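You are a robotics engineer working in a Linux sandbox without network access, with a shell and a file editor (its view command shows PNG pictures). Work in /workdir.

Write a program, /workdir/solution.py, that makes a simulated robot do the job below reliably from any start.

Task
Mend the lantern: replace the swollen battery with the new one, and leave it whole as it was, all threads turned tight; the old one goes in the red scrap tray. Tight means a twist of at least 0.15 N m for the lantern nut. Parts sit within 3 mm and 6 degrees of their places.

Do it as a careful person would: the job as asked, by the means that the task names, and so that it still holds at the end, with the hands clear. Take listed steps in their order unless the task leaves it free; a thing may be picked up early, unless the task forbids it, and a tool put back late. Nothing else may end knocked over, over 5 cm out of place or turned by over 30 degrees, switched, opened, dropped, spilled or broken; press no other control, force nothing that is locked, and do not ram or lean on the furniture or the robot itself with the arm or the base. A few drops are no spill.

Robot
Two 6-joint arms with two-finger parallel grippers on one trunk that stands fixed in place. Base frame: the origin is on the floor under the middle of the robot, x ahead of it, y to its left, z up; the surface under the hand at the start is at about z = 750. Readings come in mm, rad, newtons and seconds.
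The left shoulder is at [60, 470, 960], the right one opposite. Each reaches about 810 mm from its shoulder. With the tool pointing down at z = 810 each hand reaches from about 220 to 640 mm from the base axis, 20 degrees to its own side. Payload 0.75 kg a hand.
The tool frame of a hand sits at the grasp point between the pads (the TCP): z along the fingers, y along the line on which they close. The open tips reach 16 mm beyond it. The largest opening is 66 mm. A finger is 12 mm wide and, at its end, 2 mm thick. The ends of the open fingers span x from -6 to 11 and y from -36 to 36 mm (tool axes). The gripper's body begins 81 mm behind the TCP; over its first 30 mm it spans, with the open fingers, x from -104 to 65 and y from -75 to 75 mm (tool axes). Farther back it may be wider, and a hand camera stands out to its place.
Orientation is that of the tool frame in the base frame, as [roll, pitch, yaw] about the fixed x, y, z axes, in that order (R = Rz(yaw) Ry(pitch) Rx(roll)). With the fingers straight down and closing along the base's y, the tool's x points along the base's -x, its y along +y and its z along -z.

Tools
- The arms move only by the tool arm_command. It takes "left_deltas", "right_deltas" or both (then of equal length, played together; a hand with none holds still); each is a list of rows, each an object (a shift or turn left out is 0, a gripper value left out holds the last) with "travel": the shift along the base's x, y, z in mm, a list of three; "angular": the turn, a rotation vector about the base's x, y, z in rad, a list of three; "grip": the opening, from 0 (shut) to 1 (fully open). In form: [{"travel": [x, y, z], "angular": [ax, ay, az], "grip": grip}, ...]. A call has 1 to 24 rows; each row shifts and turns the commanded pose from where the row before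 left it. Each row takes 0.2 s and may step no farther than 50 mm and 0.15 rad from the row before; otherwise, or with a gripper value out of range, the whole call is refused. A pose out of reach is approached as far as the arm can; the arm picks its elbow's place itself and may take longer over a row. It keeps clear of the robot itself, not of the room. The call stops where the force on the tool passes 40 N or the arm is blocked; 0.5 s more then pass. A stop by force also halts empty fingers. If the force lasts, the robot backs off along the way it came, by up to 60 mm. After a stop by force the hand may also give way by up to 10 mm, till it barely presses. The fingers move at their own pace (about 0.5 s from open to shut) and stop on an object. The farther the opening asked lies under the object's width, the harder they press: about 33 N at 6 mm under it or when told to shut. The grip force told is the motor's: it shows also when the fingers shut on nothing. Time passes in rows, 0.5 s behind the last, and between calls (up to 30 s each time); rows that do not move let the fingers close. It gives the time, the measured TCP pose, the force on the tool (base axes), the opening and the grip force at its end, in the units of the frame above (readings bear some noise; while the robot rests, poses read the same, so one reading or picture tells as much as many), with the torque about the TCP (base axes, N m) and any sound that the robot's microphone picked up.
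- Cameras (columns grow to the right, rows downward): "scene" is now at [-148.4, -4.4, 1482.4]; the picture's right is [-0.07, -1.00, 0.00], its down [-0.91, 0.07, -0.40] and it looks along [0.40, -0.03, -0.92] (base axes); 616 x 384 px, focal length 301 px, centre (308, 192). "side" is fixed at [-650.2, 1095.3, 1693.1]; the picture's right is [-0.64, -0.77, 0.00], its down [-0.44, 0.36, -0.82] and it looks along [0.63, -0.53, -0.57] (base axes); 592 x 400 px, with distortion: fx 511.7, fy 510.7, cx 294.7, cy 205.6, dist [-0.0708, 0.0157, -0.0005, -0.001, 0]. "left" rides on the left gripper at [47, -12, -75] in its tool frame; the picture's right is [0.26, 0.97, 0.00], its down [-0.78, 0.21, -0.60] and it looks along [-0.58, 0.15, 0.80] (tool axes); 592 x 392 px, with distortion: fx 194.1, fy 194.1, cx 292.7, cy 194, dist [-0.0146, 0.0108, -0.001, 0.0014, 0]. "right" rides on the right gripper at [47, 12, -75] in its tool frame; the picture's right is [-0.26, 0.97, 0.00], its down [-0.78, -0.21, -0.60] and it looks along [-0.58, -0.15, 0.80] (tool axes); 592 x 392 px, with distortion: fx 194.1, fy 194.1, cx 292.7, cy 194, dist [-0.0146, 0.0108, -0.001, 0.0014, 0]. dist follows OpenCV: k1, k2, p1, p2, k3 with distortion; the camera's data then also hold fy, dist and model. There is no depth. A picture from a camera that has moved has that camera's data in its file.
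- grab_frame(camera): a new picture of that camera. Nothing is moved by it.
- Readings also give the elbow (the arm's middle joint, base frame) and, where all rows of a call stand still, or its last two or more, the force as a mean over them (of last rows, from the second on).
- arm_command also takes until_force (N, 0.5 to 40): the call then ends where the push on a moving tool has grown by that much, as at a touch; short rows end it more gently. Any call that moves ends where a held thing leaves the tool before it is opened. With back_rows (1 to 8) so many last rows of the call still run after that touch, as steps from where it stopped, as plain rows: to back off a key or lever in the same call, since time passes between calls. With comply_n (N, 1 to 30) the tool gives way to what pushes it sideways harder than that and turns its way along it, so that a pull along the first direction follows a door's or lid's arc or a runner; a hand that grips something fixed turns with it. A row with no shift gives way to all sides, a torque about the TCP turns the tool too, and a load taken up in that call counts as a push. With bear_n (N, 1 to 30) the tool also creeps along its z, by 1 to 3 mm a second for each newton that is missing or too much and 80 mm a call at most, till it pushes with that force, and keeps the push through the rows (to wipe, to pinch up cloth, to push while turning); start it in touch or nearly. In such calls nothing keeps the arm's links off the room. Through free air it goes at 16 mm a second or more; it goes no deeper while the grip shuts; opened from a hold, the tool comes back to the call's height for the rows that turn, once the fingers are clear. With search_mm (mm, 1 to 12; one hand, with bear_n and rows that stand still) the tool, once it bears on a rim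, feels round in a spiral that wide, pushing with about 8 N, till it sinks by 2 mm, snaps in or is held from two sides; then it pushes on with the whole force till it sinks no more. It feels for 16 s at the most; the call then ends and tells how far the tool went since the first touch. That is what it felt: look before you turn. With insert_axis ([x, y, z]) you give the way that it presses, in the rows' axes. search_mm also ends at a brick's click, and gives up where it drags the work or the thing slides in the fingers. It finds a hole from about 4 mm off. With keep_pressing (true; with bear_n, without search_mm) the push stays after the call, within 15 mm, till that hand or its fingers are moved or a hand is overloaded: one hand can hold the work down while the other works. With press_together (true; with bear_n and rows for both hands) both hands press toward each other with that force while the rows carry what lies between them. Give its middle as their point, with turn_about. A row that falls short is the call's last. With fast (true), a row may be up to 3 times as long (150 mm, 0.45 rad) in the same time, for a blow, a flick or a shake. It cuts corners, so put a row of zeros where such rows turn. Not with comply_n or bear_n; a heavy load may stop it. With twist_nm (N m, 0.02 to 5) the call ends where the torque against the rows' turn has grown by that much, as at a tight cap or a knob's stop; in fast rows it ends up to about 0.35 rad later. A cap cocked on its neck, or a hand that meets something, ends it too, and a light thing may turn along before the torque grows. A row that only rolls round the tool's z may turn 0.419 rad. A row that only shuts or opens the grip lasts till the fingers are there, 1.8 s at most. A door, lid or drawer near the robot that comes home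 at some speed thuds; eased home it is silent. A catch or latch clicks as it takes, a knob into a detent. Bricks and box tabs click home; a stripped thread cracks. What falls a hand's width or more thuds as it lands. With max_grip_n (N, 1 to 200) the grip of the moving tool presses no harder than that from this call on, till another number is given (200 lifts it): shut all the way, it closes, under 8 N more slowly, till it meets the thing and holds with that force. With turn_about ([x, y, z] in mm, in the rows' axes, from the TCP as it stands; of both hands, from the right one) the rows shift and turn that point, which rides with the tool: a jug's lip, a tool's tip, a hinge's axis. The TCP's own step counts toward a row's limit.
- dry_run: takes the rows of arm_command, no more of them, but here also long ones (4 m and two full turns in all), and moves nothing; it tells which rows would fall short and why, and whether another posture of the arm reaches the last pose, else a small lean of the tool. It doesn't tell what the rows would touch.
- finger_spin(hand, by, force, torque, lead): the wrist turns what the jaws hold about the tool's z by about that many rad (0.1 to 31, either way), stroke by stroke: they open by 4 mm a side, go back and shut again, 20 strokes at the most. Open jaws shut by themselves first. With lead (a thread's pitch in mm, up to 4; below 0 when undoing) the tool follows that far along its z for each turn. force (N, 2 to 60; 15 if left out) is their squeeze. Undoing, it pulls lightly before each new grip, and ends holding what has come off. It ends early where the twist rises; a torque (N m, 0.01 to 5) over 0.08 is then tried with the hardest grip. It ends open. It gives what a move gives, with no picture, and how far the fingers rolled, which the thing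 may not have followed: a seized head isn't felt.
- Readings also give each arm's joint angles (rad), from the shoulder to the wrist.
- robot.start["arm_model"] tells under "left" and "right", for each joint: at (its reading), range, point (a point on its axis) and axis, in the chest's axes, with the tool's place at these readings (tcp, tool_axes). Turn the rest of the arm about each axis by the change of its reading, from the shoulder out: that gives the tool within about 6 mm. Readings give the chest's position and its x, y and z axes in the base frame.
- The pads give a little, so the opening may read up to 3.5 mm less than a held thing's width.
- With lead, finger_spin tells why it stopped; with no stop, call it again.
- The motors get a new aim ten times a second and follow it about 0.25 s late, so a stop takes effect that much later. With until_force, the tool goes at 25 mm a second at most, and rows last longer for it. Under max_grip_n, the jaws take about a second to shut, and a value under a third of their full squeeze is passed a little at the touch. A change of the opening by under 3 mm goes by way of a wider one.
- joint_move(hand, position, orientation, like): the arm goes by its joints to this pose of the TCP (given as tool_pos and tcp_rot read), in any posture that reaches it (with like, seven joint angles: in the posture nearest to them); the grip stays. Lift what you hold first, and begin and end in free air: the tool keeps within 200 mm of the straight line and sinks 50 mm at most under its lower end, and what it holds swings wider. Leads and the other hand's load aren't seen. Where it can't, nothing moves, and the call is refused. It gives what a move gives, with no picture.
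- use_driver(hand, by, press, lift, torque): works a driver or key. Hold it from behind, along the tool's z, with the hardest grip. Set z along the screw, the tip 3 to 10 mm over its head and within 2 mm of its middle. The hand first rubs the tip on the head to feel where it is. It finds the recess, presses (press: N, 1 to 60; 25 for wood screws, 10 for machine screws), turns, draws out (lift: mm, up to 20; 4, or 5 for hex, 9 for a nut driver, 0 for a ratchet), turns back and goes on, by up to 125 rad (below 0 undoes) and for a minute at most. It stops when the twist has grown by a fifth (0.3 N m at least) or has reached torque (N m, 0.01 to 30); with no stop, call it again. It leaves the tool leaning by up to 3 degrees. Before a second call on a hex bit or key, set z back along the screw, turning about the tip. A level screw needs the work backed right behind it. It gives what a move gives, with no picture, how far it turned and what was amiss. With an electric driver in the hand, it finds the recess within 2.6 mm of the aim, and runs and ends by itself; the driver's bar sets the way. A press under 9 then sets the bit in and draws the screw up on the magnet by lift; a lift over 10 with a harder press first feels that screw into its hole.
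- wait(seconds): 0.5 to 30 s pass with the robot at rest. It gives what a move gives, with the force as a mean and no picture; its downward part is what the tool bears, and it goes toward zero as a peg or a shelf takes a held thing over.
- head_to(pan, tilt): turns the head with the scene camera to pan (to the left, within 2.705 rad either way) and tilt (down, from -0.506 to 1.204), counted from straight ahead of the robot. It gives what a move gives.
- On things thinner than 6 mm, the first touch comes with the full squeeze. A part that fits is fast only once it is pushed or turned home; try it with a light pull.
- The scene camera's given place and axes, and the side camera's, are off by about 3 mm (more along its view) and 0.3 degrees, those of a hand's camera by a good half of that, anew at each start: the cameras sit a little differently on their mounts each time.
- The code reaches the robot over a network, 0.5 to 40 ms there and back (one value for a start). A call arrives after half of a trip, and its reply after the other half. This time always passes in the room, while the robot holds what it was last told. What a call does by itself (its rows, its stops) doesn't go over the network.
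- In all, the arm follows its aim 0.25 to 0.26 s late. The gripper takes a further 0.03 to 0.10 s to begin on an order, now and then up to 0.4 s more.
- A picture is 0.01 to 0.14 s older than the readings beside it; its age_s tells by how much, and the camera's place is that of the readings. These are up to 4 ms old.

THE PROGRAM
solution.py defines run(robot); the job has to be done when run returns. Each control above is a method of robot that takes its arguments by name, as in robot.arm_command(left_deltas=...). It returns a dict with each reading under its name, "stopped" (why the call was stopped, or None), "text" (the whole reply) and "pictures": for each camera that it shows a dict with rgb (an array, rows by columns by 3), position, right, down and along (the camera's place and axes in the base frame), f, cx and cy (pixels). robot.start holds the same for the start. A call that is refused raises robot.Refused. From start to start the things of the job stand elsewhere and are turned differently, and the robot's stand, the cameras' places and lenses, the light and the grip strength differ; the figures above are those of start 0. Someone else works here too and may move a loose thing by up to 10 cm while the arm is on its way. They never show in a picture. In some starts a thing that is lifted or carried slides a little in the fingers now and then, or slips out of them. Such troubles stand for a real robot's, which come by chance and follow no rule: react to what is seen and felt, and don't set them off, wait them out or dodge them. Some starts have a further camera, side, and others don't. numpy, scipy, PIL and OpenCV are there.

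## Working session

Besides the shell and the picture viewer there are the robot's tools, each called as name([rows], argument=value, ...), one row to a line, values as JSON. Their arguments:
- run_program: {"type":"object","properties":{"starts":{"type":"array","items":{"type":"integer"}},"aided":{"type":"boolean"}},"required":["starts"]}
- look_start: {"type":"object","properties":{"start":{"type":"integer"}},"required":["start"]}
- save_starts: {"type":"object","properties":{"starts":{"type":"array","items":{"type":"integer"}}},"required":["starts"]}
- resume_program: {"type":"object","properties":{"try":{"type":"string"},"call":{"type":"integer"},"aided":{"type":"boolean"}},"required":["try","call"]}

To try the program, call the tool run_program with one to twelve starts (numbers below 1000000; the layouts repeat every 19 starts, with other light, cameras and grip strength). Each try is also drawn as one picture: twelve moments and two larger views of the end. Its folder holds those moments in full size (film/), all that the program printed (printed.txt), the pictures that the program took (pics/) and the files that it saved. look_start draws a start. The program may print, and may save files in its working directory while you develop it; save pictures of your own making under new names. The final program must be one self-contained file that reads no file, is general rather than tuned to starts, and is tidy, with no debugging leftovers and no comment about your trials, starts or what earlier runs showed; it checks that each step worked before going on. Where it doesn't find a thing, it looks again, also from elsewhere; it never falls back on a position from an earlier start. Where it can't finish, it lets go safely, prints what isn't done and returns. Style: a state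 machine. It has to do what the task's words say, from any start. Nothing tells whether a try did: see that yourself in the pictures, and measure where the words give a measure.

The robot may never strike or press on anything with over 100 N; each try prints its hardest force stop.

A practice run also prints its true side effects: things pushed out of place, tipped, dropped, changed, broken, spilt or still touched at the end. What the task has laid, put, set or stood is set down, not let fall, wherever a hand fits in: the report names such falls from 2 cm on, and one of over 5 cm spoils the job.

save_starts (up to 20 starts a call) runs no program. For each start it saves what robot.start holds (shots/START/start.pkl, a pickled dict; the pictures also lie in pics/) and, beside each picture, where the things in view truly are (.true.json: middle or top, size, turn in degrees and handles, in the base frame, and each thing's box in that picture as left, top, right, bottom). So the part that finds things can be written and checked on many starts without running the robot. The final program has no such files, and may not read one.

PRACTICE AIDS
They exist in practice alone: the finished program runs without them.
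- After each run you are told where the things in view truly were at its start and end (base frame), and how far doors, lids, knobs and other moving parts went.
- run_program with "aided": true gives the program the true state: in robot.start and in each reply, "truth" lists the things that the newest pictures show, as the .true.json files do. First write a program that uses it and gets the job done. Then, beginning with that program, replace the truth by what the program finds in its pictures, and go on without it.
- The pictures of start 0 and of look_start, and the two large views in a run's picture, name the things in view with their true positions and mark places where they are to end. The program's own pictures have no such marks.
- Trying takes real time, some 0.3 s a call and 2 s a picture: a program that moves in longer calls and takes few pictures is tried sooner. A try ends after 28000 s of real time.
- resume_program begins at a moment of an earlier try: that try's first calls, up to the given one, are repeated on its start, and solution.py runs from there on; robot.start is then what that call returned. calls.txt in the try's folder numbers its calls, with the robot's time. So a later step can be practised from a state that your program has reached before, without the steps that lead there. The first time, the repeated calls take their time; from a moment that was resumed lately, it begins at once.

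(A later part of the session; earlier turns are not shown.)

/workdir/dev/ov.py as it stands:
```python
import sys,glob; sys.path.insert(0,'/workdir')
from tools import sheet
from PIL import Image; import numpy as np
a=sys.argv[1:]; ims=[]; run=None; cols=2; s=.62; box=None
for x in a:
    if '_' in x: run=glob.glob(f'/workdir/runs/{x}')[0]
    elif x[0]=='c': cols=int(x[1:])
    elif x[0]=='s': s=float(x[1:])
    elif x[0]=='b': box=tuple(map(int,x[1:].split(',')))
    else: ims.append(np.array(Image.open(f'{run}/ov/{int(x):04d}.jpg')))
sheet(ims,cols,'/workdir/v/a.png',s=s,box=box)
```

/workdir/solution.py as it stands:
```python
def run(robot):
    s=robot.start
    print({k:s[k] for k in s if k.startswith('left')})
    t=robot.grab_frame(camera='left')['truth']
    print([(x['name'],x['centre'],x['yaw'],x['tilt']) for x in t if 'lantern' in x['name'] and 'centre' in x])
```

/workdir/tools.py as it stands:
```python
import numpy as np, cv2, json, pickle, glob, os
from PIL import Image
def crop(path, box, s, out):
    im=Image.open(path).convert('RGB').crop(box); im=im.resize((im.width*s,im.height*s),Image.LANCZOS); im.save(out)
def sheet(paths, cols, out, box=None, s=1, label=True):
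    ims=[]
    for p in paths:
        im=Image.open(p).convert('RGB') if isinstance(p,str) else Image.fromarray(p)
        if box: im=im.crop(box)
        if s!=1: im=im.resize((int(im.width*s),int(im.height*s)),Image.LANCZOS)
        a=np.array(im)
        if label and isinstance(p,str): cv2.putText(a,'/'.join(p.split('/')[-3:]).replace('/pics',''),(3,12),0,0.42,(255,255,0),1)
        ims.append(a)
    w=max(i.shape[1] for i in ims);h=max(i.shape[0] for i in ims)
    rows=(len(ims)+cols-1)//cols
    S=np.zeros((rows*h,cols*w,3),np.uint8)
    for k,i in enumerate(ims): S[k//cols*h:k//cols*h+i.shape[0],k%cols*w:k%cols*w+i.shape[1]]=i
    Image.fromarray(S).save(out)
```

```bash
cd /workdir; cat src/f_plan* src/g_hands*
```

```text
# ---------------------------------------------------------------------------------------- planning

# A place for a thing: its pose on what it will rest on (None: the work place), and how far above
# that pose the thing is free of it.
Place = namedtuple('Place', 'local parent rise')
Move = namedtuple('Move', 'arm hold place')


def first(option):
    return option[0]


def pose_of(place):
    return place.parent.pose() @ place.local if place.parent else place.local


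def raised(T, by):
    return shifted(T, Z * by)


def hold_of(thing, yaw, lean=0.0):
    """The tool's pose in the frame of a thing that it holds."""
    return pose(Z * thing.shape.grip.height, turn(Z * yaw) @ DOWN @ turn(Y * lean))


def shortfall(value, least, wish):
    """A cost that is 0 from `wish` up, grows to 1 at `least` and is infinite under that."""
    return np.inf if value < least else max(0, (wish - value) / (wish - least)) ** 2


class Planner:
    """Chooses arms, grips, free spots and clear ways."""

    def __init__(self, world, arms):
        self.world, self.arms = world, arms
        self.leaflet = 220.0    # its distance from the board's middle
        self.slack = 0.0    # by how much the usual margins may be cut

    def obstacles(self, *ignored):
        """Points on all things, and on a wall for the leaflet that stands at the board's left end."""
        board = self.world.board.pose()
        wall = np.mgrid[0:1, -120:121:15, 0:271:15].reshape(3, -1).T + X * self.leaflet * np.sign(board[1, 0])
        return np.concatenate([apply(board, wall)] + [thing.points() for thing in self.world.things
                                                      if thing.known and thing not in ignored])

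    def judge(self, thing, parent, slack=None, ignored=None):
        """A function for the cost of taking or leaving the thing at a place on this parent; infinite if it can't be."""
        slack = slack or self.slack
        near = [other for other in parent.family() if other is not thing] if parent else []
        around, beneath = self.obstacles(thing, ignored, *near), [other.points() for other in near]
        gripper = gripper_solids(thing.shape.grip.opening)

        def effort(arm, hold, place):
            T = pose_of(place) @ hold
            cost = (3 * shortfall(REACH - np.linalg.norm(arm.wrist(raised(T, place.rise))), -slack, 30)
                    + 3 * shortfall(np.linalg.norm(arm.wrist(T)[:2]), 200, 280)
                    + 3 * shortfall(ROLL - abs(arm.heading(T)[1]), -slack / 50, ROLL))
            if cost < np.inf and beneath:
                cost += 3 * shortfall(room(gripper, T, np.concatenate(beneath)), 1 - slack, 9)
            for lift in (0, 40, 80):
                if cost < np.inf:
                    P = arm.in_reach(raised(T, lift))
                    cost += 4 * shortfall(min(room(gripper, P, around),
                                              room(thing.shape.solids, P @ inverse(hold), around) + 3), 4 - slack, 25)
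            return cost
        return effort

    def holds(self, thing, places, ignored=None):
        """The ways to hold a thing at one of these places, as (cost, arm, hold), each arm's best first."""
        effort, options = self.judge(thing, places[0].parent, ignored=ignored), []
        grip = thing.shape.grip
        for arm in self.arms:
            found = []
            for lean in (0,) if thing is self.world.nut else (0, -0.2, -0.4, 0.2, 0.4):
                for rank, yaw in enumerate(grip.yaws):
                    hold = hold_of(thing, yaw, lean)
                    cost = max(3 * (grip.lean - lean), 10 * (lean - grip.lean)) + rank // 2 * bool(thing.shape.period)
                    found.append((cost + min(effort(arm, hold, place) for place in places), arm, hold))
            options += sorted((option for option in found if option[0] < np.inf), key=first)[:16]
        return options

    def move(self, thing, holds, places, afterwards=None):
        """The best way to take a thing by one of these holds to one of these (cost, place) pairs, or None.

        `afterwards(place)` is what a place will cost later on.
        """
        effort = self.judge(thing, places[0][1].parent)
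        options = [(taking + leaving + arm.parked, Move(arm, hold, place))
                   for taking, arm, hold in holds for leaving, place in places]
        best, least, tried, later = None, np.inf, 0, {}
        for cost, move in sorted(options, key=first):
            if cost >= least or tried > 400:
                break
            if afterwards and id(move.place) not in later:
                later[id(move.place)] = afterwards(move.place)
            cost += later.get(id(move.place), 0)
            if cost < least:
                cost += effort(*move)
                tried += cost < np.inf
            if cost < least:
                best, least = move, cost
        return best

    def onward_cost(self, thing, places):
        """A function for the cost of taking the thing on from a spot to one of these places."""
        holds, effort = self.holds(thing, places), self.judge(thing, None)
        return lambda spot: min((cost + effort(arm, hold, spot) for cost, arm, hold in holds), default=np.inf)

    def hindrance(self, thing, other):
        """A function for how much harder it gets to take the other thing, with this one on a spot."""
        holds = sorted(self.holds(other, [Place(other.pose(), None, 20)], thing), key=first)[:4]
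        gripper = gripper_solids(other.shape.grip.opening)

        def extra(spot):
            points = apply(spot.local, thing.skin)
            return min([15] + [cost - holds[0][0] + 4 * shortfall(room(gripper, other.pose() @ hold, points), 4, 25)
                               for cost, _, hold in holds])
        return extra if holds and not other.parent else None

    def spots(self, thing, later=()):
        """Free places on the board, as (cost, place) pairs, that leave room for the things set aside later."""
        world, board = self.world, self.world.board.pose()
        taken = [apply(inverse(board), other.points())[:, :2] for other in world.things[1:]
                 if other.known and other is not thing and not other.parent]
        grid = np.mgrid[-190:191:10, -90:91:10].reshape(2, -1).T
        places = apply(board, np.column_stack([grid, 0 * grid[:, 0]]))
        far = np.array([np.linalg.norm(places[:, :2] - arm.tool.shoulder[:2], axis=1) for arm in self.arms])
        for item in (*later, thing):
            is_battery, tree, options = item in (world.old, world.new), cKDTree(np.concatenate(taken)), []
            foot = item.skin[ConvexHull(item.skin[:, :2]).vertices]
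            foot = np.concatenate([foot + share * (np.roll(foot, 1, 0) - foot) for share in (0, 0.33, 0.67)])
            reach = np.clip(((far.max(0) if is_battery else far[0]) - 510) / 50, 0, None) ** 2
            for yaw in np.arange(8) * np.pi / 4 if item.shape.period else [0]:
                outline = grid[:, None] + apply(upright((0, 0, 0), yaw), foot)[:, :2]
                gap = np.minimum(tree.query(outline)[0].min(1), tree.query(grid)[0] - 10)
                rim = ([210, 105] - np.abs(outline)).min((1, 2))
                cost = (8 * np.clip(1 - gap / (70 if item is world.nut else 40), 0, None) ** 2 + reach
                        + 3 * np.clip(1 - rim / 25, 0, None) ** 2 + np.minimum(gap, 100) / 100)
                cost += 4 * np.clip(1 - np.linalg.norm(places[:, :2] - world.base.pose()[:2, 3], axis=1) / 150, 0, None)
                options += [(cost[k], k, yaw, outline[k]) for k in np.flatnonzero((gap > 7) & (rim > 9))]
            options.sort(key=first)
            taken += [option[3] for option in options[:1]]
        return [(cost, Place(upright(places[k], yaw_of(board) + yaw + extra), None, 20))
                for cost, k, yaw, _ in options[:50 if not thing.shape.period else 500]
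                for extra in ([0] if thing.shape.period else np.arange(8) * np.pi / 4)]

    def route(self, arm, goal, gap):
        """The two corners of the lowest clear way to the goal: up, across and down."""
        start, load = arm.pose(), arm.load
        points, gripper = self.obstacles(load), gripper_solids(gap)
        lowest = max(start[2, 3], goal[2, 3], FLOOR + (0 if load or apart(start, goal) < 30 else 190))
        for height in np.arange(lowest, max(lowest + 1, 1110), 12):
            corners = [arm.in_reach(raised(T, height - T[2, 3])) for T in (start, goal)]
            if all(room(gripper, T, points) > 10 and (not load or room(load.shape.solids, T @ load.local(), points) > 10)
                   for T in arm.path(*corners, 12)):
                break
        return corners

    def sweep(self, arm, position):
        """The widest range of yaws through which the tool can roll here, or None."""
        bearing = arm.heading(pose(position, DOWN))[0]
        yaws = bearing + np.linspace(-2.65, 2.65, 54)
        points, gripper = self.obstacles(*self.world.base.family(), self.world.nut), gripper_solids(NUT.grip.opening)
        rooms = np.array([room(gripper, pose(position, turn(Z * yaw) @ DOWN), points) for yaw in yaws])
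        for margin in (15, 5, -5, -15):
            ends = np.flatnonzero(np.diff(np.r_[0, rooms > margin, 0])).reshape(-1, 2)
            begin, end = max(ends, key=np.ptp, default=(0, 0))
            if end - begin > 20:
                return yaws[begin], yaws[end - 1]
        return None


# ---------------------------------------------------------------------------------------- handling

PARKS = dict(left=(300.0, 430.0, 1100.0), right=(300.0, -430.0, 1100.0))
GAZES = ((0.1, 0.95), (0.4, 0.85), (-0.3, 1.05))    # the head's pan and tilt
NEAR = 40.0    # how far above a grip the hand takes its last look
NUDGES = [(0, 0), (0, 0), (1, 0), (-1, 0), (0, 1), (0, -1), (1.5, 1.5), (-1.5, -1.5), (1.5, -1.5), (-1.5, 1.5)]


class Hands:
    """Looking, going, taking and putting down, each with its own check."""

    def __init__(self, robot):
        self.robot, self.world = robot, World()
        self.head = Head(self.world)
        self.arms = self.left, self.right = [Arm(robot, self.world, side) for side in PARKS]
        self.planner = Planner(self.world, self.arms)
        self.seats = {}

    def holder(self, thing):
        return next((arm for arm in self.arms if arm.load is thing), None)

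    def study(self, picture, camera, wanted):
        """Updates everything that the picture shows. Returns what was seen."""
        world, seen = self.world, []
        wanted = [thing.parent if thing.parent in world.things else thing for thing in wanted if thing]
        for thing in world.things:
            if not thing.parent and (thing.known or thing in wanted) and (world.board.known or thing is world.board):
                if world.locate(picture, camera, thing, thing in wanted):
                    seen += thing.family()
        return seen

    def look(self, arm, *wanted):
        picture, world = arm.picture(), self.world
        if arm.views <= 3 and arm.gap > FULL_GAP - 2:
            world.fit(picture, arm.camera, lambda: [(arm.tool, Feature(finger_edges(arm.gap), 'light', -1))])
        for hull in finger_hulls(arm.gap):
            picture.cover(apply(inverse(arm.camera.local()), hull))
        held = []
        if arm.load:
            arm.load.loosen(GRIPPED / 3)
            held = [arm.load] * world.locate(picture, arm.camera, arm.load)
            for solid in arm.load.shape.solids:
                picture.cover(apply(inverse(arm.camera.pose()) @ arm.load.pose(), solid.skin()))
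        self.view = picture, arm.camera
        return held + self.study(picture, arm.camera, wanted)

    def gaze(self, pan, tilt, *wanted):
        self.robot.head_to(pan=pan, tilt=tilt)
        picture = Picture(self.robot.grab_frame(camera='scene')['pictures']['scene'])
        self.head.given = picture.given
        self.view = picture, self.head.camera
        return self.study(picture, self.head.camera, wanted)

    def find(self, *things):
        """Looks with the head, then with the hands from several sides, until all these things are seen."""
        missing = list(things)
        for pan, tilt in GAZES:
            if missing:
                for arm in self.arms:
                    self.park(arm)
                seen = self.gaze(pan, tilt, *missing)
                missing = [thing for thing in missing if thing not in seen]
        for arm, side, yaw in ((self.left, 60, 0), (self.right, -90, 0), (self.left, 110, -1.2), (self.right, -150, 1.2)):
            if missing and self.world.board.known and not arm.load:
                seen = self.overview(arm, side, yaw, *missing)
                missing = [thing for thing in missing if thing not in seen]
        if missing:
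            raise Setback('not found: ' + ', '.join(thing.name for thing in missing))

    def overview(self, arm, side, yaw, *wanted):
        """Looks at the board from high above."""
        goal = pose(self.world.board.pose()[:3, 3] + (-50, side, 270), turn(Z * yaw) @ DOWN)
        self.cross(arm, arm.in_reach(goal), FULL_GAP)
        arm.line(arm.in_reach(goal))
        return self.look(arm, self.world.board, *wanted)

    def park(self, arm):
        if not arm.parked:
            here, goal = arm.pose(), pose(PARKS[arm.side], DOWN)
            arm.line(raised(here, max(0, goal[2, 3] - here[2, 3])))
            arm.line(goal, 40)
            arm.rest_at(PARKS[arm.side])

    def cross(self, arm, goal, gap=None):
        """Goes up and across until it is over the goal, with the other arm out of the way."""
        self.park(self.left if arm is self.right else self.right)
        up, over = self.planner.route(arm, goal, gap or arm.gap)
        if up[2, 3] > arm.pose()[2, 3] + 3:
            arm.line(raised(arm.pose(), up[2, 3] - arm.pose()[2, 3]), 20, free=False)
        arm.line(over, gap=gap)

    def follow(self, arm, goal, wanted, must_see=True):
        """Looks again and returns the goal, unless it has changed too much to just follow it."""
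        before = goal()
        if wanted not in self.look(arm, wanted) + [None] and must_see:
            wanted.doubtful = True
            raise Setback(f'the {wanted.name} is not where it was')
        if apart(before, goal()) > 18 or np.linalg.norm(turn_of(before @ inverse(goal()))) > 0.35:
            raise Setback('the goal has moved')
        return goal()

    def travel(self, arm, goal, wanted, gap=None):
        self.cross(arm, goal(), gap)
        if not arm.is_at(goal(), 8, 15):
            arm.line(self.follow(arm, goal, wanted, must_see=False))

    def align(self, arm, goal, wanted, level):
        """Looks and corrects until the tool is this near to the goal."""
        for _ in range(4):
            aim = self.follow(arm, goal, wanted)
            was_near = arm.is_at(aim, 4 * level, 6)
            arm.settle(aim, level)
            if was_near:
                return

    def lower(self, arm, goal, start, end):
        """Goes down in short stages until the end, or until it is held up. Returns its height over the goal."""
        for lift in np.linspace(start, end, int((start - end) / 6) + 2)[1:]:
            arm.line(raised(goal, lift), 4, free=False)
            height = arm.pose()[2, 3] - goal[2, 3]
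            if height > lift + 4:
                break
        return height

    def reach_round(self, arm, thing, hold):
        """Brings the open fingers round a thing."""
        def goal(lift=0.0):
            return raised(thing.pose() @ hold, lift)

        self.travel(arm, lambda: goal(NEAR), thing, thing.shape.grip.opening)
        self.align(arm, lambda: goal(NEAR), thing, 1.5)
        arm.line(goal(22), 10)
        if self.lower(arm, goal(), 22, 0) > 4.5:
            raise Setback(f'the fingers were held up over the {thing.name}')
        self.align(arm, goal, thing, 1.0)

    def close_on(self, arm, thing):
        arm.grip(0)
        if not arm.clamps(thing):
            thing.doubtful = True
            raise Setback(f'the fingers closed to {arm.gap} mm on the {thing.name}')
        if thing.parent:
            thing.parent.loosen(SLIDING / 3)

    def take(self, arm, thing, hold):
        rise = self.place_of(thing).rise
        self.reach_round(arm, thing, hold)
        self.close_on(arm, thing)
        self.lift(arm, thing, rise)

    def lift(self, arm, thing, rise):
        parent = thing.parent
        thing.hand_over(arm.tool, GRIPPED)
        arm.load = thing
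        arm.line(raised(arm.pose(), rise), 8, free=False)
        if parent:
            parent.loosen(SLIDING / 2)
        if thing not in self.look(arm) or not arm.clamps(thing):
            raise Setback(f'the {thing.name} is not well in hand')

    def place_of(self, thing):
        return Place(thing.local(), thing.parent, self.seats[thing].rise if thing.parent is self.world.base else 20)

    def seat(self, arm, place):
        """Lowers the load until it rests on its place. Where it is held up, it lifts and tries anew."""
        thing, lift, level = arm.load, place.rise, 0.6 if place.parent is self.world.base else 2.5

        def goal(lift=0.0, nudge=(0, 0)):
            return shifted(pose_of(place), (*nudge, lift)) @ inverse(thing.local())

        self.travel(arm, lambda: goal(lift), place.parent)
        for nudge in NUDGES:
            self.align(arm, lambda: goal(lift, nudge), place.parent, level)
            if self.planner.judge(thing, place.parent, slack=6)(arm, inverse(thing.local()), place) == np.inf:
                raise Setback(f'the place for the {thing.name} is no longer free')
            self.lower(arm, goal(0, nudge), lift, -10)
            if place.parent:
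                place.parent.loosen(SLIDING / 3)
            self.look(arm, place.parent)
            height = thing.pose()[2, 3] - pose_of(place)[2, 3]
            if height < 2.5:
                return
            lift = min(height + 6, place.rise)
            arm.line(raised(arm.pose(), lift - height), 4, free=False)
        raise Setback(f'the {thing.name} does not go into its place')

    def let_go(self, arm, place):
        thing, here = arm.load, arm.load.pose()
        arm.send(arm.bear())
        arm.grip(thing.shape.grip.opening)
        arm.load = None
        if place.parent is self.world.base:
            thing.put(place.local, SEATED * 3, place.parent)
        else:
            here = upright((*here[:2, 3], pose_of(place)[2, 3]), yaw_of(here))
            thing.put(inverse(place.parent.pose()) @ here if place.parent else here, SLIDING / 2, place.parent)

    def put_down(self, arm, place):
        thing = arm.load
        self.seat(arm, place)
        self.let_go(arm, place)
        arm.line(raised(arm.pose(), NEAR), 10, free=False)
        if thing not in self.look(arm, thing):
            thing.doubtful = True
            raise Setback(f'the {thing.name} is not where it was put')

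    def carry(self, thing, places, afterwards=None):
        """Takes a thing to one of the places that `places()` offers. Tells whether any could be reached."""
        def plan(holds):
            options = places()
            return options and self.planner.move(thing, holds, options, afterwards)

        arm = self.holder(thing)
        if not arm:
            move = plan(self.planner.holds(thing, [self.place_of(thing)]))
            if not move:
                return False
            arm = move.arm
            self.take(arm, thing, move.hold)
        move = plan([(0, arm, inverse(thing.local()))])
        if move:
            self.put_down(arm, move.place)
        return bool(move)

    def set_aside(self, thing, later=(), afterwards=None):
        """Stands a thing on a free spot of the board, leaving room for the later ones if it can."""
        afterwards = afterwards or self.planner.hindrance(thing, self.world.new)
        if not any(self.carry(thing, lambda: self.planner.spots(thing, spared), afterwards) for spared in (later, ())):
            raise Setback(f'no arm can bring the {thing.name} to a free spot')

    def make_room(self, thing):
        """Moves a part away that keeps the fingers from a thing."""
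        world, here = self.world, [self.place_of(thing)]
        if not self.holder(thing) and not self.planner.holds(thing, here):
            for other in (world.nut, world.globe, world.deck, world.new):
                if other is not thing and not other.parent and self.planner.holds(thing, here, other):
                    return self.set_aside(other, afterwards=self.planner.hindrance(other, thing))

    def deliver(self, thing, places):
        """Takes a thing to one of these places, by way of a spot on the board where one grip can't do it."""
        self.make_room(thing)
        for _ in range(3):
            if self.carry(thing, lambda: places):
                return
            self.set_aside(thing, afterwards=self.planner.onward_cost(thing, [place for _, place in places[:16]]))
        raise Setback(f'no arm can bring the {thing.name} to its place')
```

```bash
cd /workdir; cat src/h_job*; cat dev/hooks.py dev/mk.py dev/lg.sh dev/lib.py
```

```text
# ----------------------------------------------------------------------------------------- the job

PITCH = 1.0
THREAD = 6.3    # the turns that the tight nut is on the rod by
TWIST = 0.22    # N m over the wrist's idle reading, to be safely above the 0.15 that count as tight
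NUT_SEAT = 142.0    # the height of the tight nut's foot on the base
SETBACKS = 6    # for each state


class Job(Hands):
    """The state machine. Each state checks its own result and returns the next one."""

    def __init__(self, robot):
        super().__init__(robot)
        world = self.world
        for thing, height in ((world.deck, RIM), (world.globe, 74.0), (world.nut, NUT_SEAT)):
            self.seats[thing] = Place(upright(Z * height), world.base, ROD_TIP + 7 - height)
            thing.put(upright(Z * height), SEATED, world.base)
        self.thread = THREAD    # the turns that the nut is on the rod by
        self.idle_twists = []    # the wrist's readings while the nut ran on freely

    def run(self, state=None):
        state, setbacks, shaken = state or self.survey, Counter(), False
        while state:
            try:
                if shaken:
                    self.recover()
                self.planner.slack = min(setbacks[state.__name__], 4)
                shaken, state = False, state()
            except (Setback, self.robot.Refused) as setback:
                print(f'{state.__name__}: {setback}')
                shaken = True
                setbacks[state.__name__] += 1
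                if setbacks[state.__name__] > SETBACKS:
                    return self.give_up(state)
        print('The lantern is mended.')

    def withdraw(self):
        """Finds out what the hands still hold. Empty ones open and go straight up."""
        for arm in self.arms:
            if not arm.parked:
                arm.send(arm.bear())
                thing = arm.load
                if thing and not arm.clamps(thing):
                    arm.load, thing.doubtful = None, True
                    thing.put(upright((*thing.pose()[:2, 3], FLOOR), yaw_of(thing.pose())), SLIDING)
                if not arm.load:
                    arm.grip(max(arm.gap, arm.opening))
                    arm.line(raised(arm.pose(), max(0, FLOOR + 200 - arm.pose()[2, 3])), 15, free=False)

    def recover(self):
        """Frees the hands and looks for what has gone astray."""
        self.withdraw()
        doubtful = [thing for thing in self.world.things if thing.doubtful]
        self.find(*doubtful)
        for thing in doubtful:
            thing.doubtful = False

    def give_up(self, state):
        print(f'Not done: {state.__name__} and what follows it.')

    def seats_for(self, thing):
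        seat = self.seats[thing]
        yaws = [0] if thing.shape.period else ALL_ROUND
        return [(0, seat._replace(local=seat.local @ upright((0, 0, 0), yaw))) for yaw in yaws]

    # States

    def survey(self):
        world = self.world
        for arm in (self.right, self.left):
            self.park(arm)
        self.find(world.board, world.tray, world.base)
        self.gaze(*GAZES[1])
        self.planner.leaflet = world.find_leaflet(*self.view)
        if world.new not in self.overview(self.left, 60, 0, world.base, world.new):
            self.find(world.new)
        return self.unscrew_nut

    def unscrew_nut(self):
        world = self.world
        if world.nut.parent is world.base:
            arm, low, high = self.wrench()
            while not arm.load:
                if self.thread < -4:
                    raise Setback('the nut does not come off')
                self.grip_nut(arm, low)
                self.turn_nut(arm, high - low, 10)
                if self.thread < 1.3:
                    self.pull_nut(arm)
        self.set_aside(world.nut, (world.old, world.deck, world.globe))
        return self.remove_globe

    def remove_globe(self):
        self.set_aside(self.world.globe, (self.world.old, self.world.deck))
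        return self.remove_deck

    def remove_deck(self):
        self.set_aside(self.world.deck, (self.world.old,))
        return self.fit_new_battery if self.world.old.known else self.find_old_battery

    def find_old_battery(self):
        """Notes how the old battery stands in the base, which is how the new one has to stand."""
        world = self.world
        arm = next((arm for arm in self.arms if not arm.parked), self.left)
        self.travel(arm, lambda: arm.in_reach(pose(world.base.pose()[:3, 3] + (-25, 0, 190), DOWN)), world.base, FULL_GAP)
        self.look(arm, world.base)
        scores = []
        for x in (-27, 27):
            for yaw in (0, np.pi):
                saved = world.save()
                world.old.put(upright((x, 0, 5), yaw), SEATED * 3, world.base)
                scores.append((world.fit(*self.view, lambda: world.outline(*self.view, [world.old]))[0], x, yaw))
                world.restore(saved)
        score, x, yaw = max(scores)
        if score < 0.5:
            raise Setback('the old battery is not to be seen')
        self.seats[world.old] = self.seats[world.new] = Place(upright((x, 0, 5), yaw), world.base, LIP + 3)
        world.old.put(upright((x, 0, 5), yaw), SEATED * 3, world.base)
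        return self.scrap_old_battery

    def scrap_old_battery(self):
        world = self.world
        places = [(np.hypot(x, y) / 20, Place(upright((x, y, 4), yaw), world.tray, 40))
                  for x in (0, -18, 18) for y in (0, -18, 18) for yaw in ALL_ROUND]
        self.deliver(world.old, places)
        return self.fit_new_battery

    def fit_new_battery(self):
        self.deliver(self.world.new, self.seats_for(self.world.new))
        return self.fit_deck

    def fit_deck(self):
        self.deliver(self.world.deck, self.seats_for(self.world.deck))
        return self.fit_globe

    def fit_globe(self):
        self.deliver(self.world.globe, self.seats_for(self.world.globe))
        return self.start_nut

    def start_nut(self):
        """Sets the nut on the rod's tip and gives it a first turn. A light pull tells whether it has caught."""
        nut, base = self.world.nut, self.world.base
        arm, low, high = self.wrench()
        if nut.parent is base:
            self.grip_nut(arm, high)
        else:
            if not arm.load:
                holds = [hold for _, by, hold in self.planner.holds(nut, [self.place_of(nut)]) if by is arm]
                if not holds:
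                    self.set_aside(nut)
                    raise Setback('the nut was out of reach')
                self.take(arm, nut, holds[0])
            yaw = yaw_of(pose(axes=turn(Z * high) @ DOWN) @ nut.local()) - yaw_of(base.pose())
            place = Place(upright(Z * (ROD_TIP - 0.7), yaw), base, 8)
            self.seat(arm, place)
            arm.load, self.thread = None, 0.0
            nut.put(place.local, SEATED * 2, base)
        self.idle_twists = [self.turn_nut(arm, low - high, 4)]
        self.pull_nut(arm)
        if arm.load:
            raise Setback('the nut has not caught the thread')
        return self.screw_nut

    def screw_nut(self):
        """Runs the nut down in long strokes until it is about to bear."""
        arm, low, high = self.wrench()
        while self.thread < THREAD - 1.8:
            self.grip_nut(arm, high)
            twist = self.turn_nut(arm, low - high, 10)
            if twist > np.median(self.idle_twists) + 0.15:
                break
            self.idle_twists.append(twist)
        return self.tighten_nut

    def tighten_nut(self):
        """Turns on in short steps and reads the twist after each. If the nut jams early, all is fitted anew."""
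        arm, low, high = self.wrench()
        twists, left = np.zeros(2), 0
        while twists[-2:].min() < TWIST and np.sum(twists > 0.8 * TWIST) < 7:
            if self.thread > THREAD + 3:
                raise Setback('the nut does not get tight')
            step = 0.25 if twists[-2:].max() > 0.08 else 0.6
            if step > left:
                self.grip_nut(arm, high)
                left = high - low
            twists = np.append(twists, self.turn_nut(arm, -step, 14) - np.median(self.idle_twists))
            left -= step
        print(f'The nut is on by {self.thread:.1f} turns and tight with {twists[-2:].mean():.2f} N m.')
        return self.inspect if self.thread > THREAD - 1.5 else self.unscrew_nut

    def inspect(self):
        """Takes the hands away and makes sure that the lantern stands and the old battery is still in the tray."""
        world = self.world
        self.withdraw()
        self.find(world.base, world.tray)

    # The nut

    def wrench(self):
        """The arm that can turn the nut, and the yaws between which it can."""
        top = self.world.base.pose()[:3, 3] + Z * (ROD_TIP + NUT.grip.height + 3)
        arm = min(self.arms, key=lambda arm: np.linalg.norm(arm.wrist(pose(top, DOWN))))
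        sweep = self.planner.sweep(arm, top - Z * 10)
        if np.linalg.norm(arm.wrist(pose(top, DOWN))) > REACH + 3 or not sweep:
            raise Setback('no arm can turn the nut')
        return arm, *sweep

    def grip_nut(self, arm, yaw):
        """Takes a fresh grip on the nut, with the tool at this yaw."""
        nut = self.world.nut

        def goal():
            return pose(nut.pose()[:3, 3] + Z * NUT.grip.height, turn(Z * yaw) @ DOWN)

        if np.linalg.norm((arm.pose() - goal())[:3, 3]) > 8:
            self.reach_round(arm, nut, inverse(nut.pose()) @ goal())
        else:
            arm.send(arm.bear())
            arm.grip(NUT.grip.opening)
            arm.send(arm.roll(yaw - sum(arm.heading(arm.pose()))))
            self.align(arm, goal, nut, 1.0)
        self.close_on(arm, nut)

    def turn_nut(self, arm, angle, force):
        """Turns the gripped nut and returns the twist. Pressing on it keeps the lantern from turning along."""
        nut, before = self.world.nut, arm.tool.angles[5]
        press = [] if arm.pressing else arm.bear(force) + [STILL]
        arm.send(press + arm.roll(angle, 0.41 if abs(angle) > 1 else 0.15) + [STILL] * 3)
        turns = np.copysign(arm.tool.angles[5] - before, angle) / (2 * np.pi)
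        self.thread -= turns
        nut.put(raised(nut.local(), PITCH * turns), SEATED * [1, 1, 0, 1, 1, 2], nut.parent)
        self.world.base.loosen(SLIDING / 3 * abs(turns))
        if arm.stopped:
            raise Setback(f'the turn was stopped: {arm.stopped}')
        return arm.twist

    def pull_nut(self, arm):
        """Lifts the gripped nut a little. If the lantern comes along, it is set down again; else the nut is in hand."""
        nut, base = self.world.nut, self.world.base
        arm.send(arm.bear())
        start, seat, stand = arm.pose(), nut.local(), base.pose()
        arm.line(raised(start, 14), 4, free=False)
        risen = arm.pose()[2, 3] - start[2, 3]
        nut.put(inverse(start) @ stand @ seat, GRIPPED / 2, arm.tool)
        arm.load = nut
        base.put(raised(stand, risen / 2), [0.02, 0.02, 0.03, 1.5, 1.5, 5])
        self.look(arm)
        holds = base.pose()[2, 3] - FLOOR > risen / 2
        base.put(stand, SLIDING / 2)
        if holds:
            arm.load = None
            nut.put(seat, SEATED * 2, base)
            self.lower(arm, start, risen, -2)


def run(robot):
    Job(robot).run()
"""development hooks: logging, overlays, checkpoints"""
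import pickle,os,sys,time,traceback,io
import numpy as np, cv2
from lib import overlay
np.set_printoptions(linewidth=200,suppress=True,precision=1)
class Proxy:
    def __init__(s,robot,n=0,log=None): s._r=robot; s.n=n; s.start=robot.start; s.Refused=robot.Refused; s.truth={}; s.t=0; s.rgb=None; s.last=None; s.f=log; s.limit=9999
    def __getattr__(s,k):
        f=getattr(s._r,k)
        def call(**kw):
            s.n+=1; r=f(**kw); s.t=r.get('time',s.t)
            if k=='grab_frame':
                s.truth={t['name']:t for t in r.get('truth',[])}; s.rgb=r['pictures'][kw['camera']]['rgb']; s.pic=r['pictures'][kw['camera']]
            else:
                s.last=r
                for side in ('left','right'):
                    rows=kw.get(side+'_deltas')
                    if rows:
                        tr=sum(np.array(x.get('travel',[0,0,0]),float) for x in rows); an=sum(np.array(x.get('angular',[0,0,0]),float) for x in rows)
                        with open('raw.txt','a') as o: print(f"#{s.n} {side[0]} n{len(rows)} d{tr} a{(an*1000).round()} -> {r[side+'_tool_pos']} j{(np.array(r[side+'_joint angles'])[[0,1,3,4,5,6]]*1000).round().astype(int)} g{r[side+'_finger_gap']} F{r[side+'_force']} T{r[side+'_wrist_torque'][2]}",'SHORT '+r['text'][:200] if 'short' in r['text'] or 'reach' in r['text'] else '',file=o)
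            if s.n>=s.limit: raise SystemExit
            if r.get('stopped') or r.get('sound'): print(f'   #{s.n} {k} STOP/SOUND',r.get('stopped'),r.get('sound'),file=s.f,flush=True)
            return r
        return call
def install(J,robot,resume=None,first=None,verbose=True,images=True,limit=9999):
    shapes={n:getattr(J,n) for n in 'BOARD TRAY BASE DECK GLOBE NUT NEW OLD'.split()}
    log=open('log.txt','w'); px=Proxy(robot,log=log); px.limit=limit
    def say(*a): print(f'#{px.n} t{px.t:.0f}',*a,file=log,flush=True)
    class P(pickle.Pickler):
        def persistent_id(s,o):
            if o is px: return 'robot'
            for n,v in shapes.items():
                if o is v: return n
    class U(pickle.Unpickler):
        def persistent_load(s,i): return px if i=='robot' else shapes[i]
        def find_class(s,m,n): return getattr(J,n) if hasattr(J,n) and m in('job','solution','__main__',J.__name__) else super().find_class(m,n)
    def desc(T): return f"{T[:3,3]} y{np.degrees(J.yaw_of(T)):.1f} t{np.degrees(np.arccos(min(1,abs(T[2,2])))):.1f}"
    def tell(job,things):
        out=[]
        for t in things:
            tr=px.truth.get({'repair board':'blue repair board','scrap tray':'red scrap tray'}.get(t.name,t.name)); T=t.pose()
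            if not tr or 'centre' not in tr: out.append(t.name.split()[-1][:5]+'?'); continue
            h=dict(base=74.5,deck=39,globe=34,nut=8,battery=32,board=-1.5,tray=15)[t.name.split()[-1]]
            per=t.shape.period; d=np.degrees(J.wrap((J.yaw_of(T)-np.radians(tr['yaw']))*2*np.pi/per)*per/2/np.pi) if per else 0
            out.append(f"{t.name.split()[-1][:5] if 'batt' not in t.name else t.name[:3]}{J.apply(T,[0,0,h])-tr['centre']}{d:.0f}"+(f" tilt{tr['tilt']}/{np.degrees(np.arccos(min(1,T[2,2]))):.0f}" if tr['tilt'] or T[2,2]<.9995 else ''))
        return ' '.join(out)
    def wrap_(cls,name,after):
        f=getattr(cls,name)
        def g(s,*a,**k):
            t0=time.process_time(); r=f(s,*a,**k); after(s,r,time.process_time()-t0,*a,**k); return r
        g.__name__=name; setattr(cls,name,g)
    def uncovered(job,arm):
        p=J.Picture(px.pic)
        for h in J.finger_hulls(arm.gap) if arm else (): p.cover(J.apply(J.inverse(arm.camera.local()),h))
        return p
    def seen(job,r,dt,*a,**k):
        arm=a[0] if isinstance(a[0],J.Arm) else None
        say('  look',arm.side[0]+' '+desc(arm.pose()@J.pose(axes=J.DOWN))+f' g{arm.gap}' if arm else 'head',f'{dt:.1f}s |',tell(job,r))
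        with open('views.pkl','ab') as o: pickle.dump(dict(n=px.n,cam=job.view[1].pose(),pic={k:v for k,v in px.pic.items() if k!='rgb'},jpg=cv2.imencode('.png',np.asarray(px.rgb))[1],things={t.name:t.pose() for t in job.world.things if t.known},truth=px.truth,tool=arm and arm.pose(),gap=arm and arm.gap),o)
        if images:
            os.makedirs('ov',exist_ok=True); cv2.imwrite(f'ov/{px.n:04d}.jpg',overlay(J,job.world,uncovered(job,arm),job.view[1],px.rgb,2,f'{px.n}')[...,::-1],[1,88])
    wrap_(J.Hands,'look',seen); wrap_(J.Hands,'gaze',seen)
    def lined(arm,r,dt,goal,*a,**k):
        T=arm.pose()
        if verbose: say('    line',arm.side[0],goal[:3,3],'err',T[:3,3]-goal[:3,3],(J.turn_of(T@J.inverse(goal))*1000).round(),'F',px.last[arm.side+'_force'])
    wrap_(J.Arm,'line',lined)
    wrap_(J.Arm,'grip',lambda arm,r,dt,g: say('    grip',g,'->',arm.gap))
    wrap_(J.Planner,'move',lambda s,r,dt,th,*a,**k: say('  plan',th.name,r and (r.arm.side,f'lean {np.arcsin(r.hold[2,0]):.2f}',desc(J.pose_of(r.place))),f'{dt:.1f}s'))
    wrap_(J.Hands,'lower',lambda s,r,dt,arm,g,a,b: say(f'  lower {a:.1f}..{b:.1f} -> {r:.1f}'))
    wrap_(J.Job,'turn_nut',lambda s,r,dt,arm,*a,**k: say('  turn',np.round(a,2).tolist(),f'thread {s.thread:.2f} nutz {(J.inverse(s.world.base.pose())@s.world.nut.pose())[2,3]:.1f} yaw {np.degrees(J.yaw_of(s.world.base.pose())):.1f} gap {arm.gap} tq',r))
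    wrap_(J.Job,'pull_nut',lambda s,r,dt,arm: say('  pull: in hand',bool(arm.load)))
    wrap_(J.World,'find_leaflet',lambda s,r,dt,*a: say('  leaflet',r))
    f0=J.Job.recover
    def rec(s):
        say('RECOVER')
        try: f0(s)
        except Exception as e: say('SETBACK recover',repr(e)); raise
    J.Job.recover=rec
    import inspect,re
    src=inspect.getsource(J.Job) if J.__name__=='job' else None
    states=re.findall(r'def (\w+)\(self\)',src[src.index('# States'):src.index('# The nut')]) if src else []
    for name in set(states):
        def mk(name,f):
            def g(s):
                say('STATE',name); v=s.__dict__.pop('view',None)
                with open(f'ck_{px.n:04d}_{name}.pkl','wb') as o: P(o).dump((px.n,name,s))
                s.view=v
                try: return f(s)
                except Exception as e: say('SETBACK',name,repr(e)); raise
            g.__name__=name; return g
        if callable(getattr(J.Job,name,None)): setattr(J.Job,name,mk(name,getattr(J.Job,name)))
    px.say=say; px.desc=desc
    if resume:
        px.n,name,job=U(open(resume,'rb')).load(); return job,getattr(job,first or name),px
    return J.Job(px),None,px
import sys
from lib import *
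load()
extra=sys.argv[1] if len(sys.argv)>1 else ''
open('/workdir/solution.py','w').write(f'''import sys
sys.path.insert(0,'/workdir/dev')
import job as J, hooks
def run(robot):
    job,state,px=hooks.install(J,robot,{extra})
    job.run(state)
''')
#!/bin/bash
# lg.sh run from to [pattern to drop] ; K = things to keep in looks
awk -F'[# ]' -v a=$2 -v b=$3 '($2>=a && $2<=b) || (/STOP/ && $5>=a && $5<=b)' /workdir/runs/$1/log.txt | grep -Ev "${4:-  line}" | K="$K" python3 -c "
import sys,re,os
K=os.environ['K'].split()
for l in sys.stdin:
    l=l.rstrip()
    if '|' in l:
        a,b=l.split('|'); a=re.sub(r' [0-9.]+s \$','',a)
        it=re.findall(r'[a-z]+(?:\[[^]]*\]-?\d+(?: tilt\d+/\d+)?|\?)',b)
        l=a+' | '+' '.join(i for i in it if (any(i.startswith(k) for k in K) if K else not i.startswith('tray')))
    l=re.sub(r'\. ',' ',l); l=re.sub(r'\.\]',']',l); l=re.sub(r'  +',' ',l).replace('[ ','[').replace(' ]',']'); l=re.sub(r' t\d+ ',' ',l,count=1)
    print(l.replace('(the readings are from after the stop); the commanded pose is now the measured one','')[:${W:-170}])"
import glob,os,sys,pickle,json
sys.path.insert(0,'/workdir'); sys.path.insert(0,'/workdir/dev')
def source(): return ''.join(open(f).read() for f in sorted(glob.glob('/workdir/src/?_*.py')))
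def load():
    open('/workdir/dev/job.py','w').write(source()); import job; return job
def overlay(J,w,p,cam,rgb,s=2,text=''):
    import cv2,numpy as np
    im=cv2.resize(np.ascontiguousarray(np.asarray(rgb)[...,:3]),None,fx=s,fy=s,interpolation=cv2.INTER_CUBIC)
    for t,f in w.outline(p,cam,[t for t in w.things if t.known]):
        rows,Jm,off,found,reach,st=w.measure(p,cam,t,f,0)
        uv,_=p.trace(J.moved(J.inverse(cam.pose())@t.pose(),f.edges))
        for q,o,fo,k in zip(uv,off,found,st):
            c=(255,255,0) if fo and abs(o)<.6+f.blur and k else (255,140,0) if fo and abs(o)<.6+f.blur else (255,0,255)
            cv2.circle(im,tuple(int(v) for v in np.round((q+.5)*s-.5)),1,c,-1)
    cv2.putText(im,text,(4,18),0,.55,(255,255,255),3); cv2.putText(im,text,(4,18),0,.55,(0,0,0),1)
    return im
```

```bash
cd /workdir; ls runs; grep -n "SETBACK\|STATE" runs/011_start1/log.txt | cut -c1-170
```

```text
002_start0
003_start0
004_start1
004_start4
005_start0
006_start0
006_start15
007_start0
007_start4
008_start0
008_start15
009_start0
009_start14
009_start15
010_start0
011_start1
011_start12
011_start14
011_start3
011_start5
011_start6
011_start8
011_start9
012_start12
013_start12
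014_start12
1:#0 t0 STATE survey
12:#13 t21 STATE unscrew_nut
103:#113 t163 STATE remove_globe
142:#148 t202 STATE remove_deck
177:#180 t248 STATE find_old_battery
181:#183 t253 STATE scrap_old_battery
261:#256 t358 STATE fit_new_battery
360:#343 t457 SETBACK fit_new_battery Setback('no arm can bring the new battery to its place')
364:#346 t461 STATE fit_new_battery
451:#420 t539 SETBACK fit_new_battery Setback('no arm can bring the new battery to its place')
455:#423 t543 STATE fit_new_battery
523:#483 t615 STATE fit_deck
583:#539 t685 SETBACK fit_deck Setback('the lantern base is not where it was')
588:#545 t696 STATE fit_deck
628:#582 t745 SETBACK fit_deck Setback('the lantern base is not where it was')
634:#590 t760 STATE fit_deck
752:#700 t872 SETBACK fit_deck Setback('the goal has moved')
754:#701 t874 STATE fit_deck
797:#739 t937 SETBACK fit_deck Setback('the lantern base is not where it was')
807:#752 t965 STATE fit_deck
862:#804 t1030 STATE fit_globe
911:#849 t1085 STATE start_nut
914:#849 t1085 SETBACK start_nut Setback('no arm can bring the lantern nut to a free spot')
918:#852 t1088 STATE start_nut
952:#883 t1126 SETBACK start_nut Setback('the nut has not caught the thread')
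954:#884 t1127 STATE start_nut
979:#908 t1159 SETBACK start_nut Setback('the nut has not caught the thread')
981:#909 t1160 STATE start_nut
996:#923 t1182 SETBACK start_nut Setback('the nut has not caught the thread')
998:#924 t1183 STATE start_nut
1019:#944 t1212 SETBACK start_nut Setback('the nut has not caught the thread')
1021:#945 t1213 STATE start_nut
1039:#962 t1238 SETBACK start_nut Setback('the nut has not caught the thread')
1041:#963 t1239 STATE start_nut
1064:#985 t1269 SETBACK start_nut Setback('the nut has not caught the thread')
```

```bash
cd /workdir; K="base deck" W=190 dev/lg.sh 011_start14 225 262 XXX; python dev/ov.py 011_start14 240 250 c2 s.62; ls runs/011_start14/ov | tr '\n' ' ' | cut -c1-1500
```

```text
#226 grip 66 -> 66.0
#227 line l [411 133.9 859.4] err [0.5 -1.4 -1.5] [1 1 -6] F [-0.6, 0.8, -6.6]
#228 look l [412.3 133.1 857] y-26.0 t23.5 g66.0 | base[4.8 -2.5 0.5]-0 deck[3.6 -2.6 0.2]-0
#228 STATE remove_deck
#228 plan lantern deck ('left', 'lean -0.40', '[493.6 191.1 756] y87.3 t0.0') 0.1s
#229 line l [412.3 133.1 946] err [-0.4 -1.1 -0.6] [-2 4 -3] F [0.0, -0.1, -6.6]
#230 line l [470.6 66.4 946] err [0.4 1.2 -0.2] [-3 -1 2] F [-7.2, 10.6, -1.8]
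#231 look l [472 68.6 945.8] y-25.3 t23.0 g38.0 | base[4.7 -2.4 0.5]-0 deck[3.5 -2.5 0.2]-0
#232 line l [470.5 66.4 918.2] err [-0.8 -1.7 -2.3] [5 6 -1] F [2.1, -0.4, 3.2]
#233 look l [470.4 65.3 915.8] y-25.6 t22.5 g38.0 | base[4.6 -2.4 0.5]-0 deck[3.5 -2.5 0.2]-0
#234 line l [470.5 66.4 918.2] err [-1.2 -1.5 -4.2] [3 6 -0] F [7.1, -9.1, -1.9]
#235 line l [470.5 66.4 918.2] err [-0.8 -1.1 -3] [1 3 0] F [9.4, -12.4, -0.7]
#236 line l [470.5 66.4 918.2] err [-0.3 0.6 -1.3] [4 4 -0] F [1.2, -2.9, -5.1]
#237 line l [470.5 66.4 900.2] err [1.2 -0 -0] [3 1 4] F [1.0, -1.4, 4.2]
#238 line l [470.5 66.4 894.7] err [0.1 0.1 0.8] [0 0 1] F [5.2, -5.8, 1.1]
#239 line l [470.5 66.4 889.2] err [-0.2 0.9 -0.3] [-2 -1 3] F [1.6, -1.4, 4.4]
#240 line l [470.5 66.4 883.7] err [0.3 -0.2 1.5] [-3 1 -0] F [-3.9, 4.7, 1.8]
#241 line l [470.5 66.4 878.2] err [-0.2 0.6 -0.3] [-3 -1 4] F [2.0, -1.5, 3.8]
#241 lower 22.0..0.0 -> -0.3
#242 look l [470.4 67.8 876.9] y-25.2 t23.1 g38.0 | base[4.7 -2.5 0.5]-0 deck[3.6 -2.6 0.2]-0
#243 line l [470.5 66.4 878.2] err [0.7 -0.4 1.9] [1 1 1] F [-3.4, 4.0, 1.4]
#244 grip 0 -> 21.1
#245 line l [471.3 65.5 986.4] err [-0.1 0.4 -0.8] [2 2 -1] F [0.8, 0.0, -6.2]
#246 look l [472.2 66.8 984.5] y-25.3 t23.0 g20.8 | base[4.5 -2.9 0.5]-0
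#246 SETBACK remove_deck Setback('the lantern deck is not well in hand')
#246 RECOVER
#247 STATE remove_deck
#247 plan lantern deck ('left', 'lean -0.40', '[493.6 191.3 756] y87.3 t0.0') 0.0s
#248 line l [471.7 65.8 997.8] err [0.7 -1.2 0.6] [-3 -0 2] F [-0.1, 0.6, -7.0]
 #249 arm_command STOP/SOUND stopped in row 6 (left hand): the held thing left the tool; the commanded pose is now the measured one None
#249 SETBACK remove_deck Setback('the left arm was stopped: stopped in row 6 (left hand): the held thing left the tool; the commanded pose is now the measured one')
#249 RECOVER
#251 grip 38 -> 38.0
#252 line l [484 136.2 1005] err [-0.2 -2.5 2.4] [-4 -3 -9] F [-3.0, 2.7, -5.5]
#253 line l [483.8 133.7 1100] err [0.6 -3.8 11.6] [-18 -15 -14] F [-10.3, 10.5, -7.6]
#254 line l [300 430 1100] err [-4.5 -4.4 12.6] [-14 -32 -3] F [6.6, -0.8, 2.4]
#257 look head | base[3.5 -2.4 0.5]0
#259 look head | base[3.4 -2.2 0.5]0
#261 look head | base[3.1 -2.1 0.5]0
#262 line l [406 123.4 1103.4] err [0.3 -0.5 2.3] [-10 -3 -1] F [-12.6, 13.2, -10.0]
0008.jpg 0010.jpg 0013.jpg 0016.jpg 0018.jpg 0025.jpg 0032.jpg 0039.jpg 0051.jpg 0058.jpg 0060.jpg 0067.jpg 0076.jpg 0085.jpg 0095.jpg 0106.jpg 0112.jpg 0115.jpg 0121.jpg 0127.jpg 0136.jpg 0139.jpg 0141.jpg 0148.jpg 0155.jpg 0162.jpg 0174.jpg 0185.jpg 0187.jpg 0189.jpg 0195.jpg 0199.jpg 0202.jpg 0204.jpg 0210.jpg 0213.jpg 0216.jpg 0218.jpg 0224.jpg 0228.jpg 0231.jpg 0233.jpg 0242.jpg 0246.jpg 0257.jpg 0259.jpg 0261.jpg 0264.jpg 0270.jpg 0276.jpg 0282.jpg 0290.jpg 0292.jpg 0294.jpg 0297.jpg 0303.jpg Traceback (most recent call last):
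  File "/workdir/dev/ov.py", line 10, in <module>
    else: ims.append(np.array(Image.open(f'{run}/ov/{int(x):04d}.jpg')))
                              ~~~~~~~~~~^^^^^^^^^^^^^^^^^^^^^^^^^^^^^^
    fp = builtins.open(filename, "rb")
FileNotFoundError: [Errno 2] No such file or directory: '/workdir/runs/011_start14/ov/0240.jpg'
```

```bash
cd /workdir; python dev/ov.py 011_start14 242 246 264 270 c2 s.62
```

```text
(no output)
```

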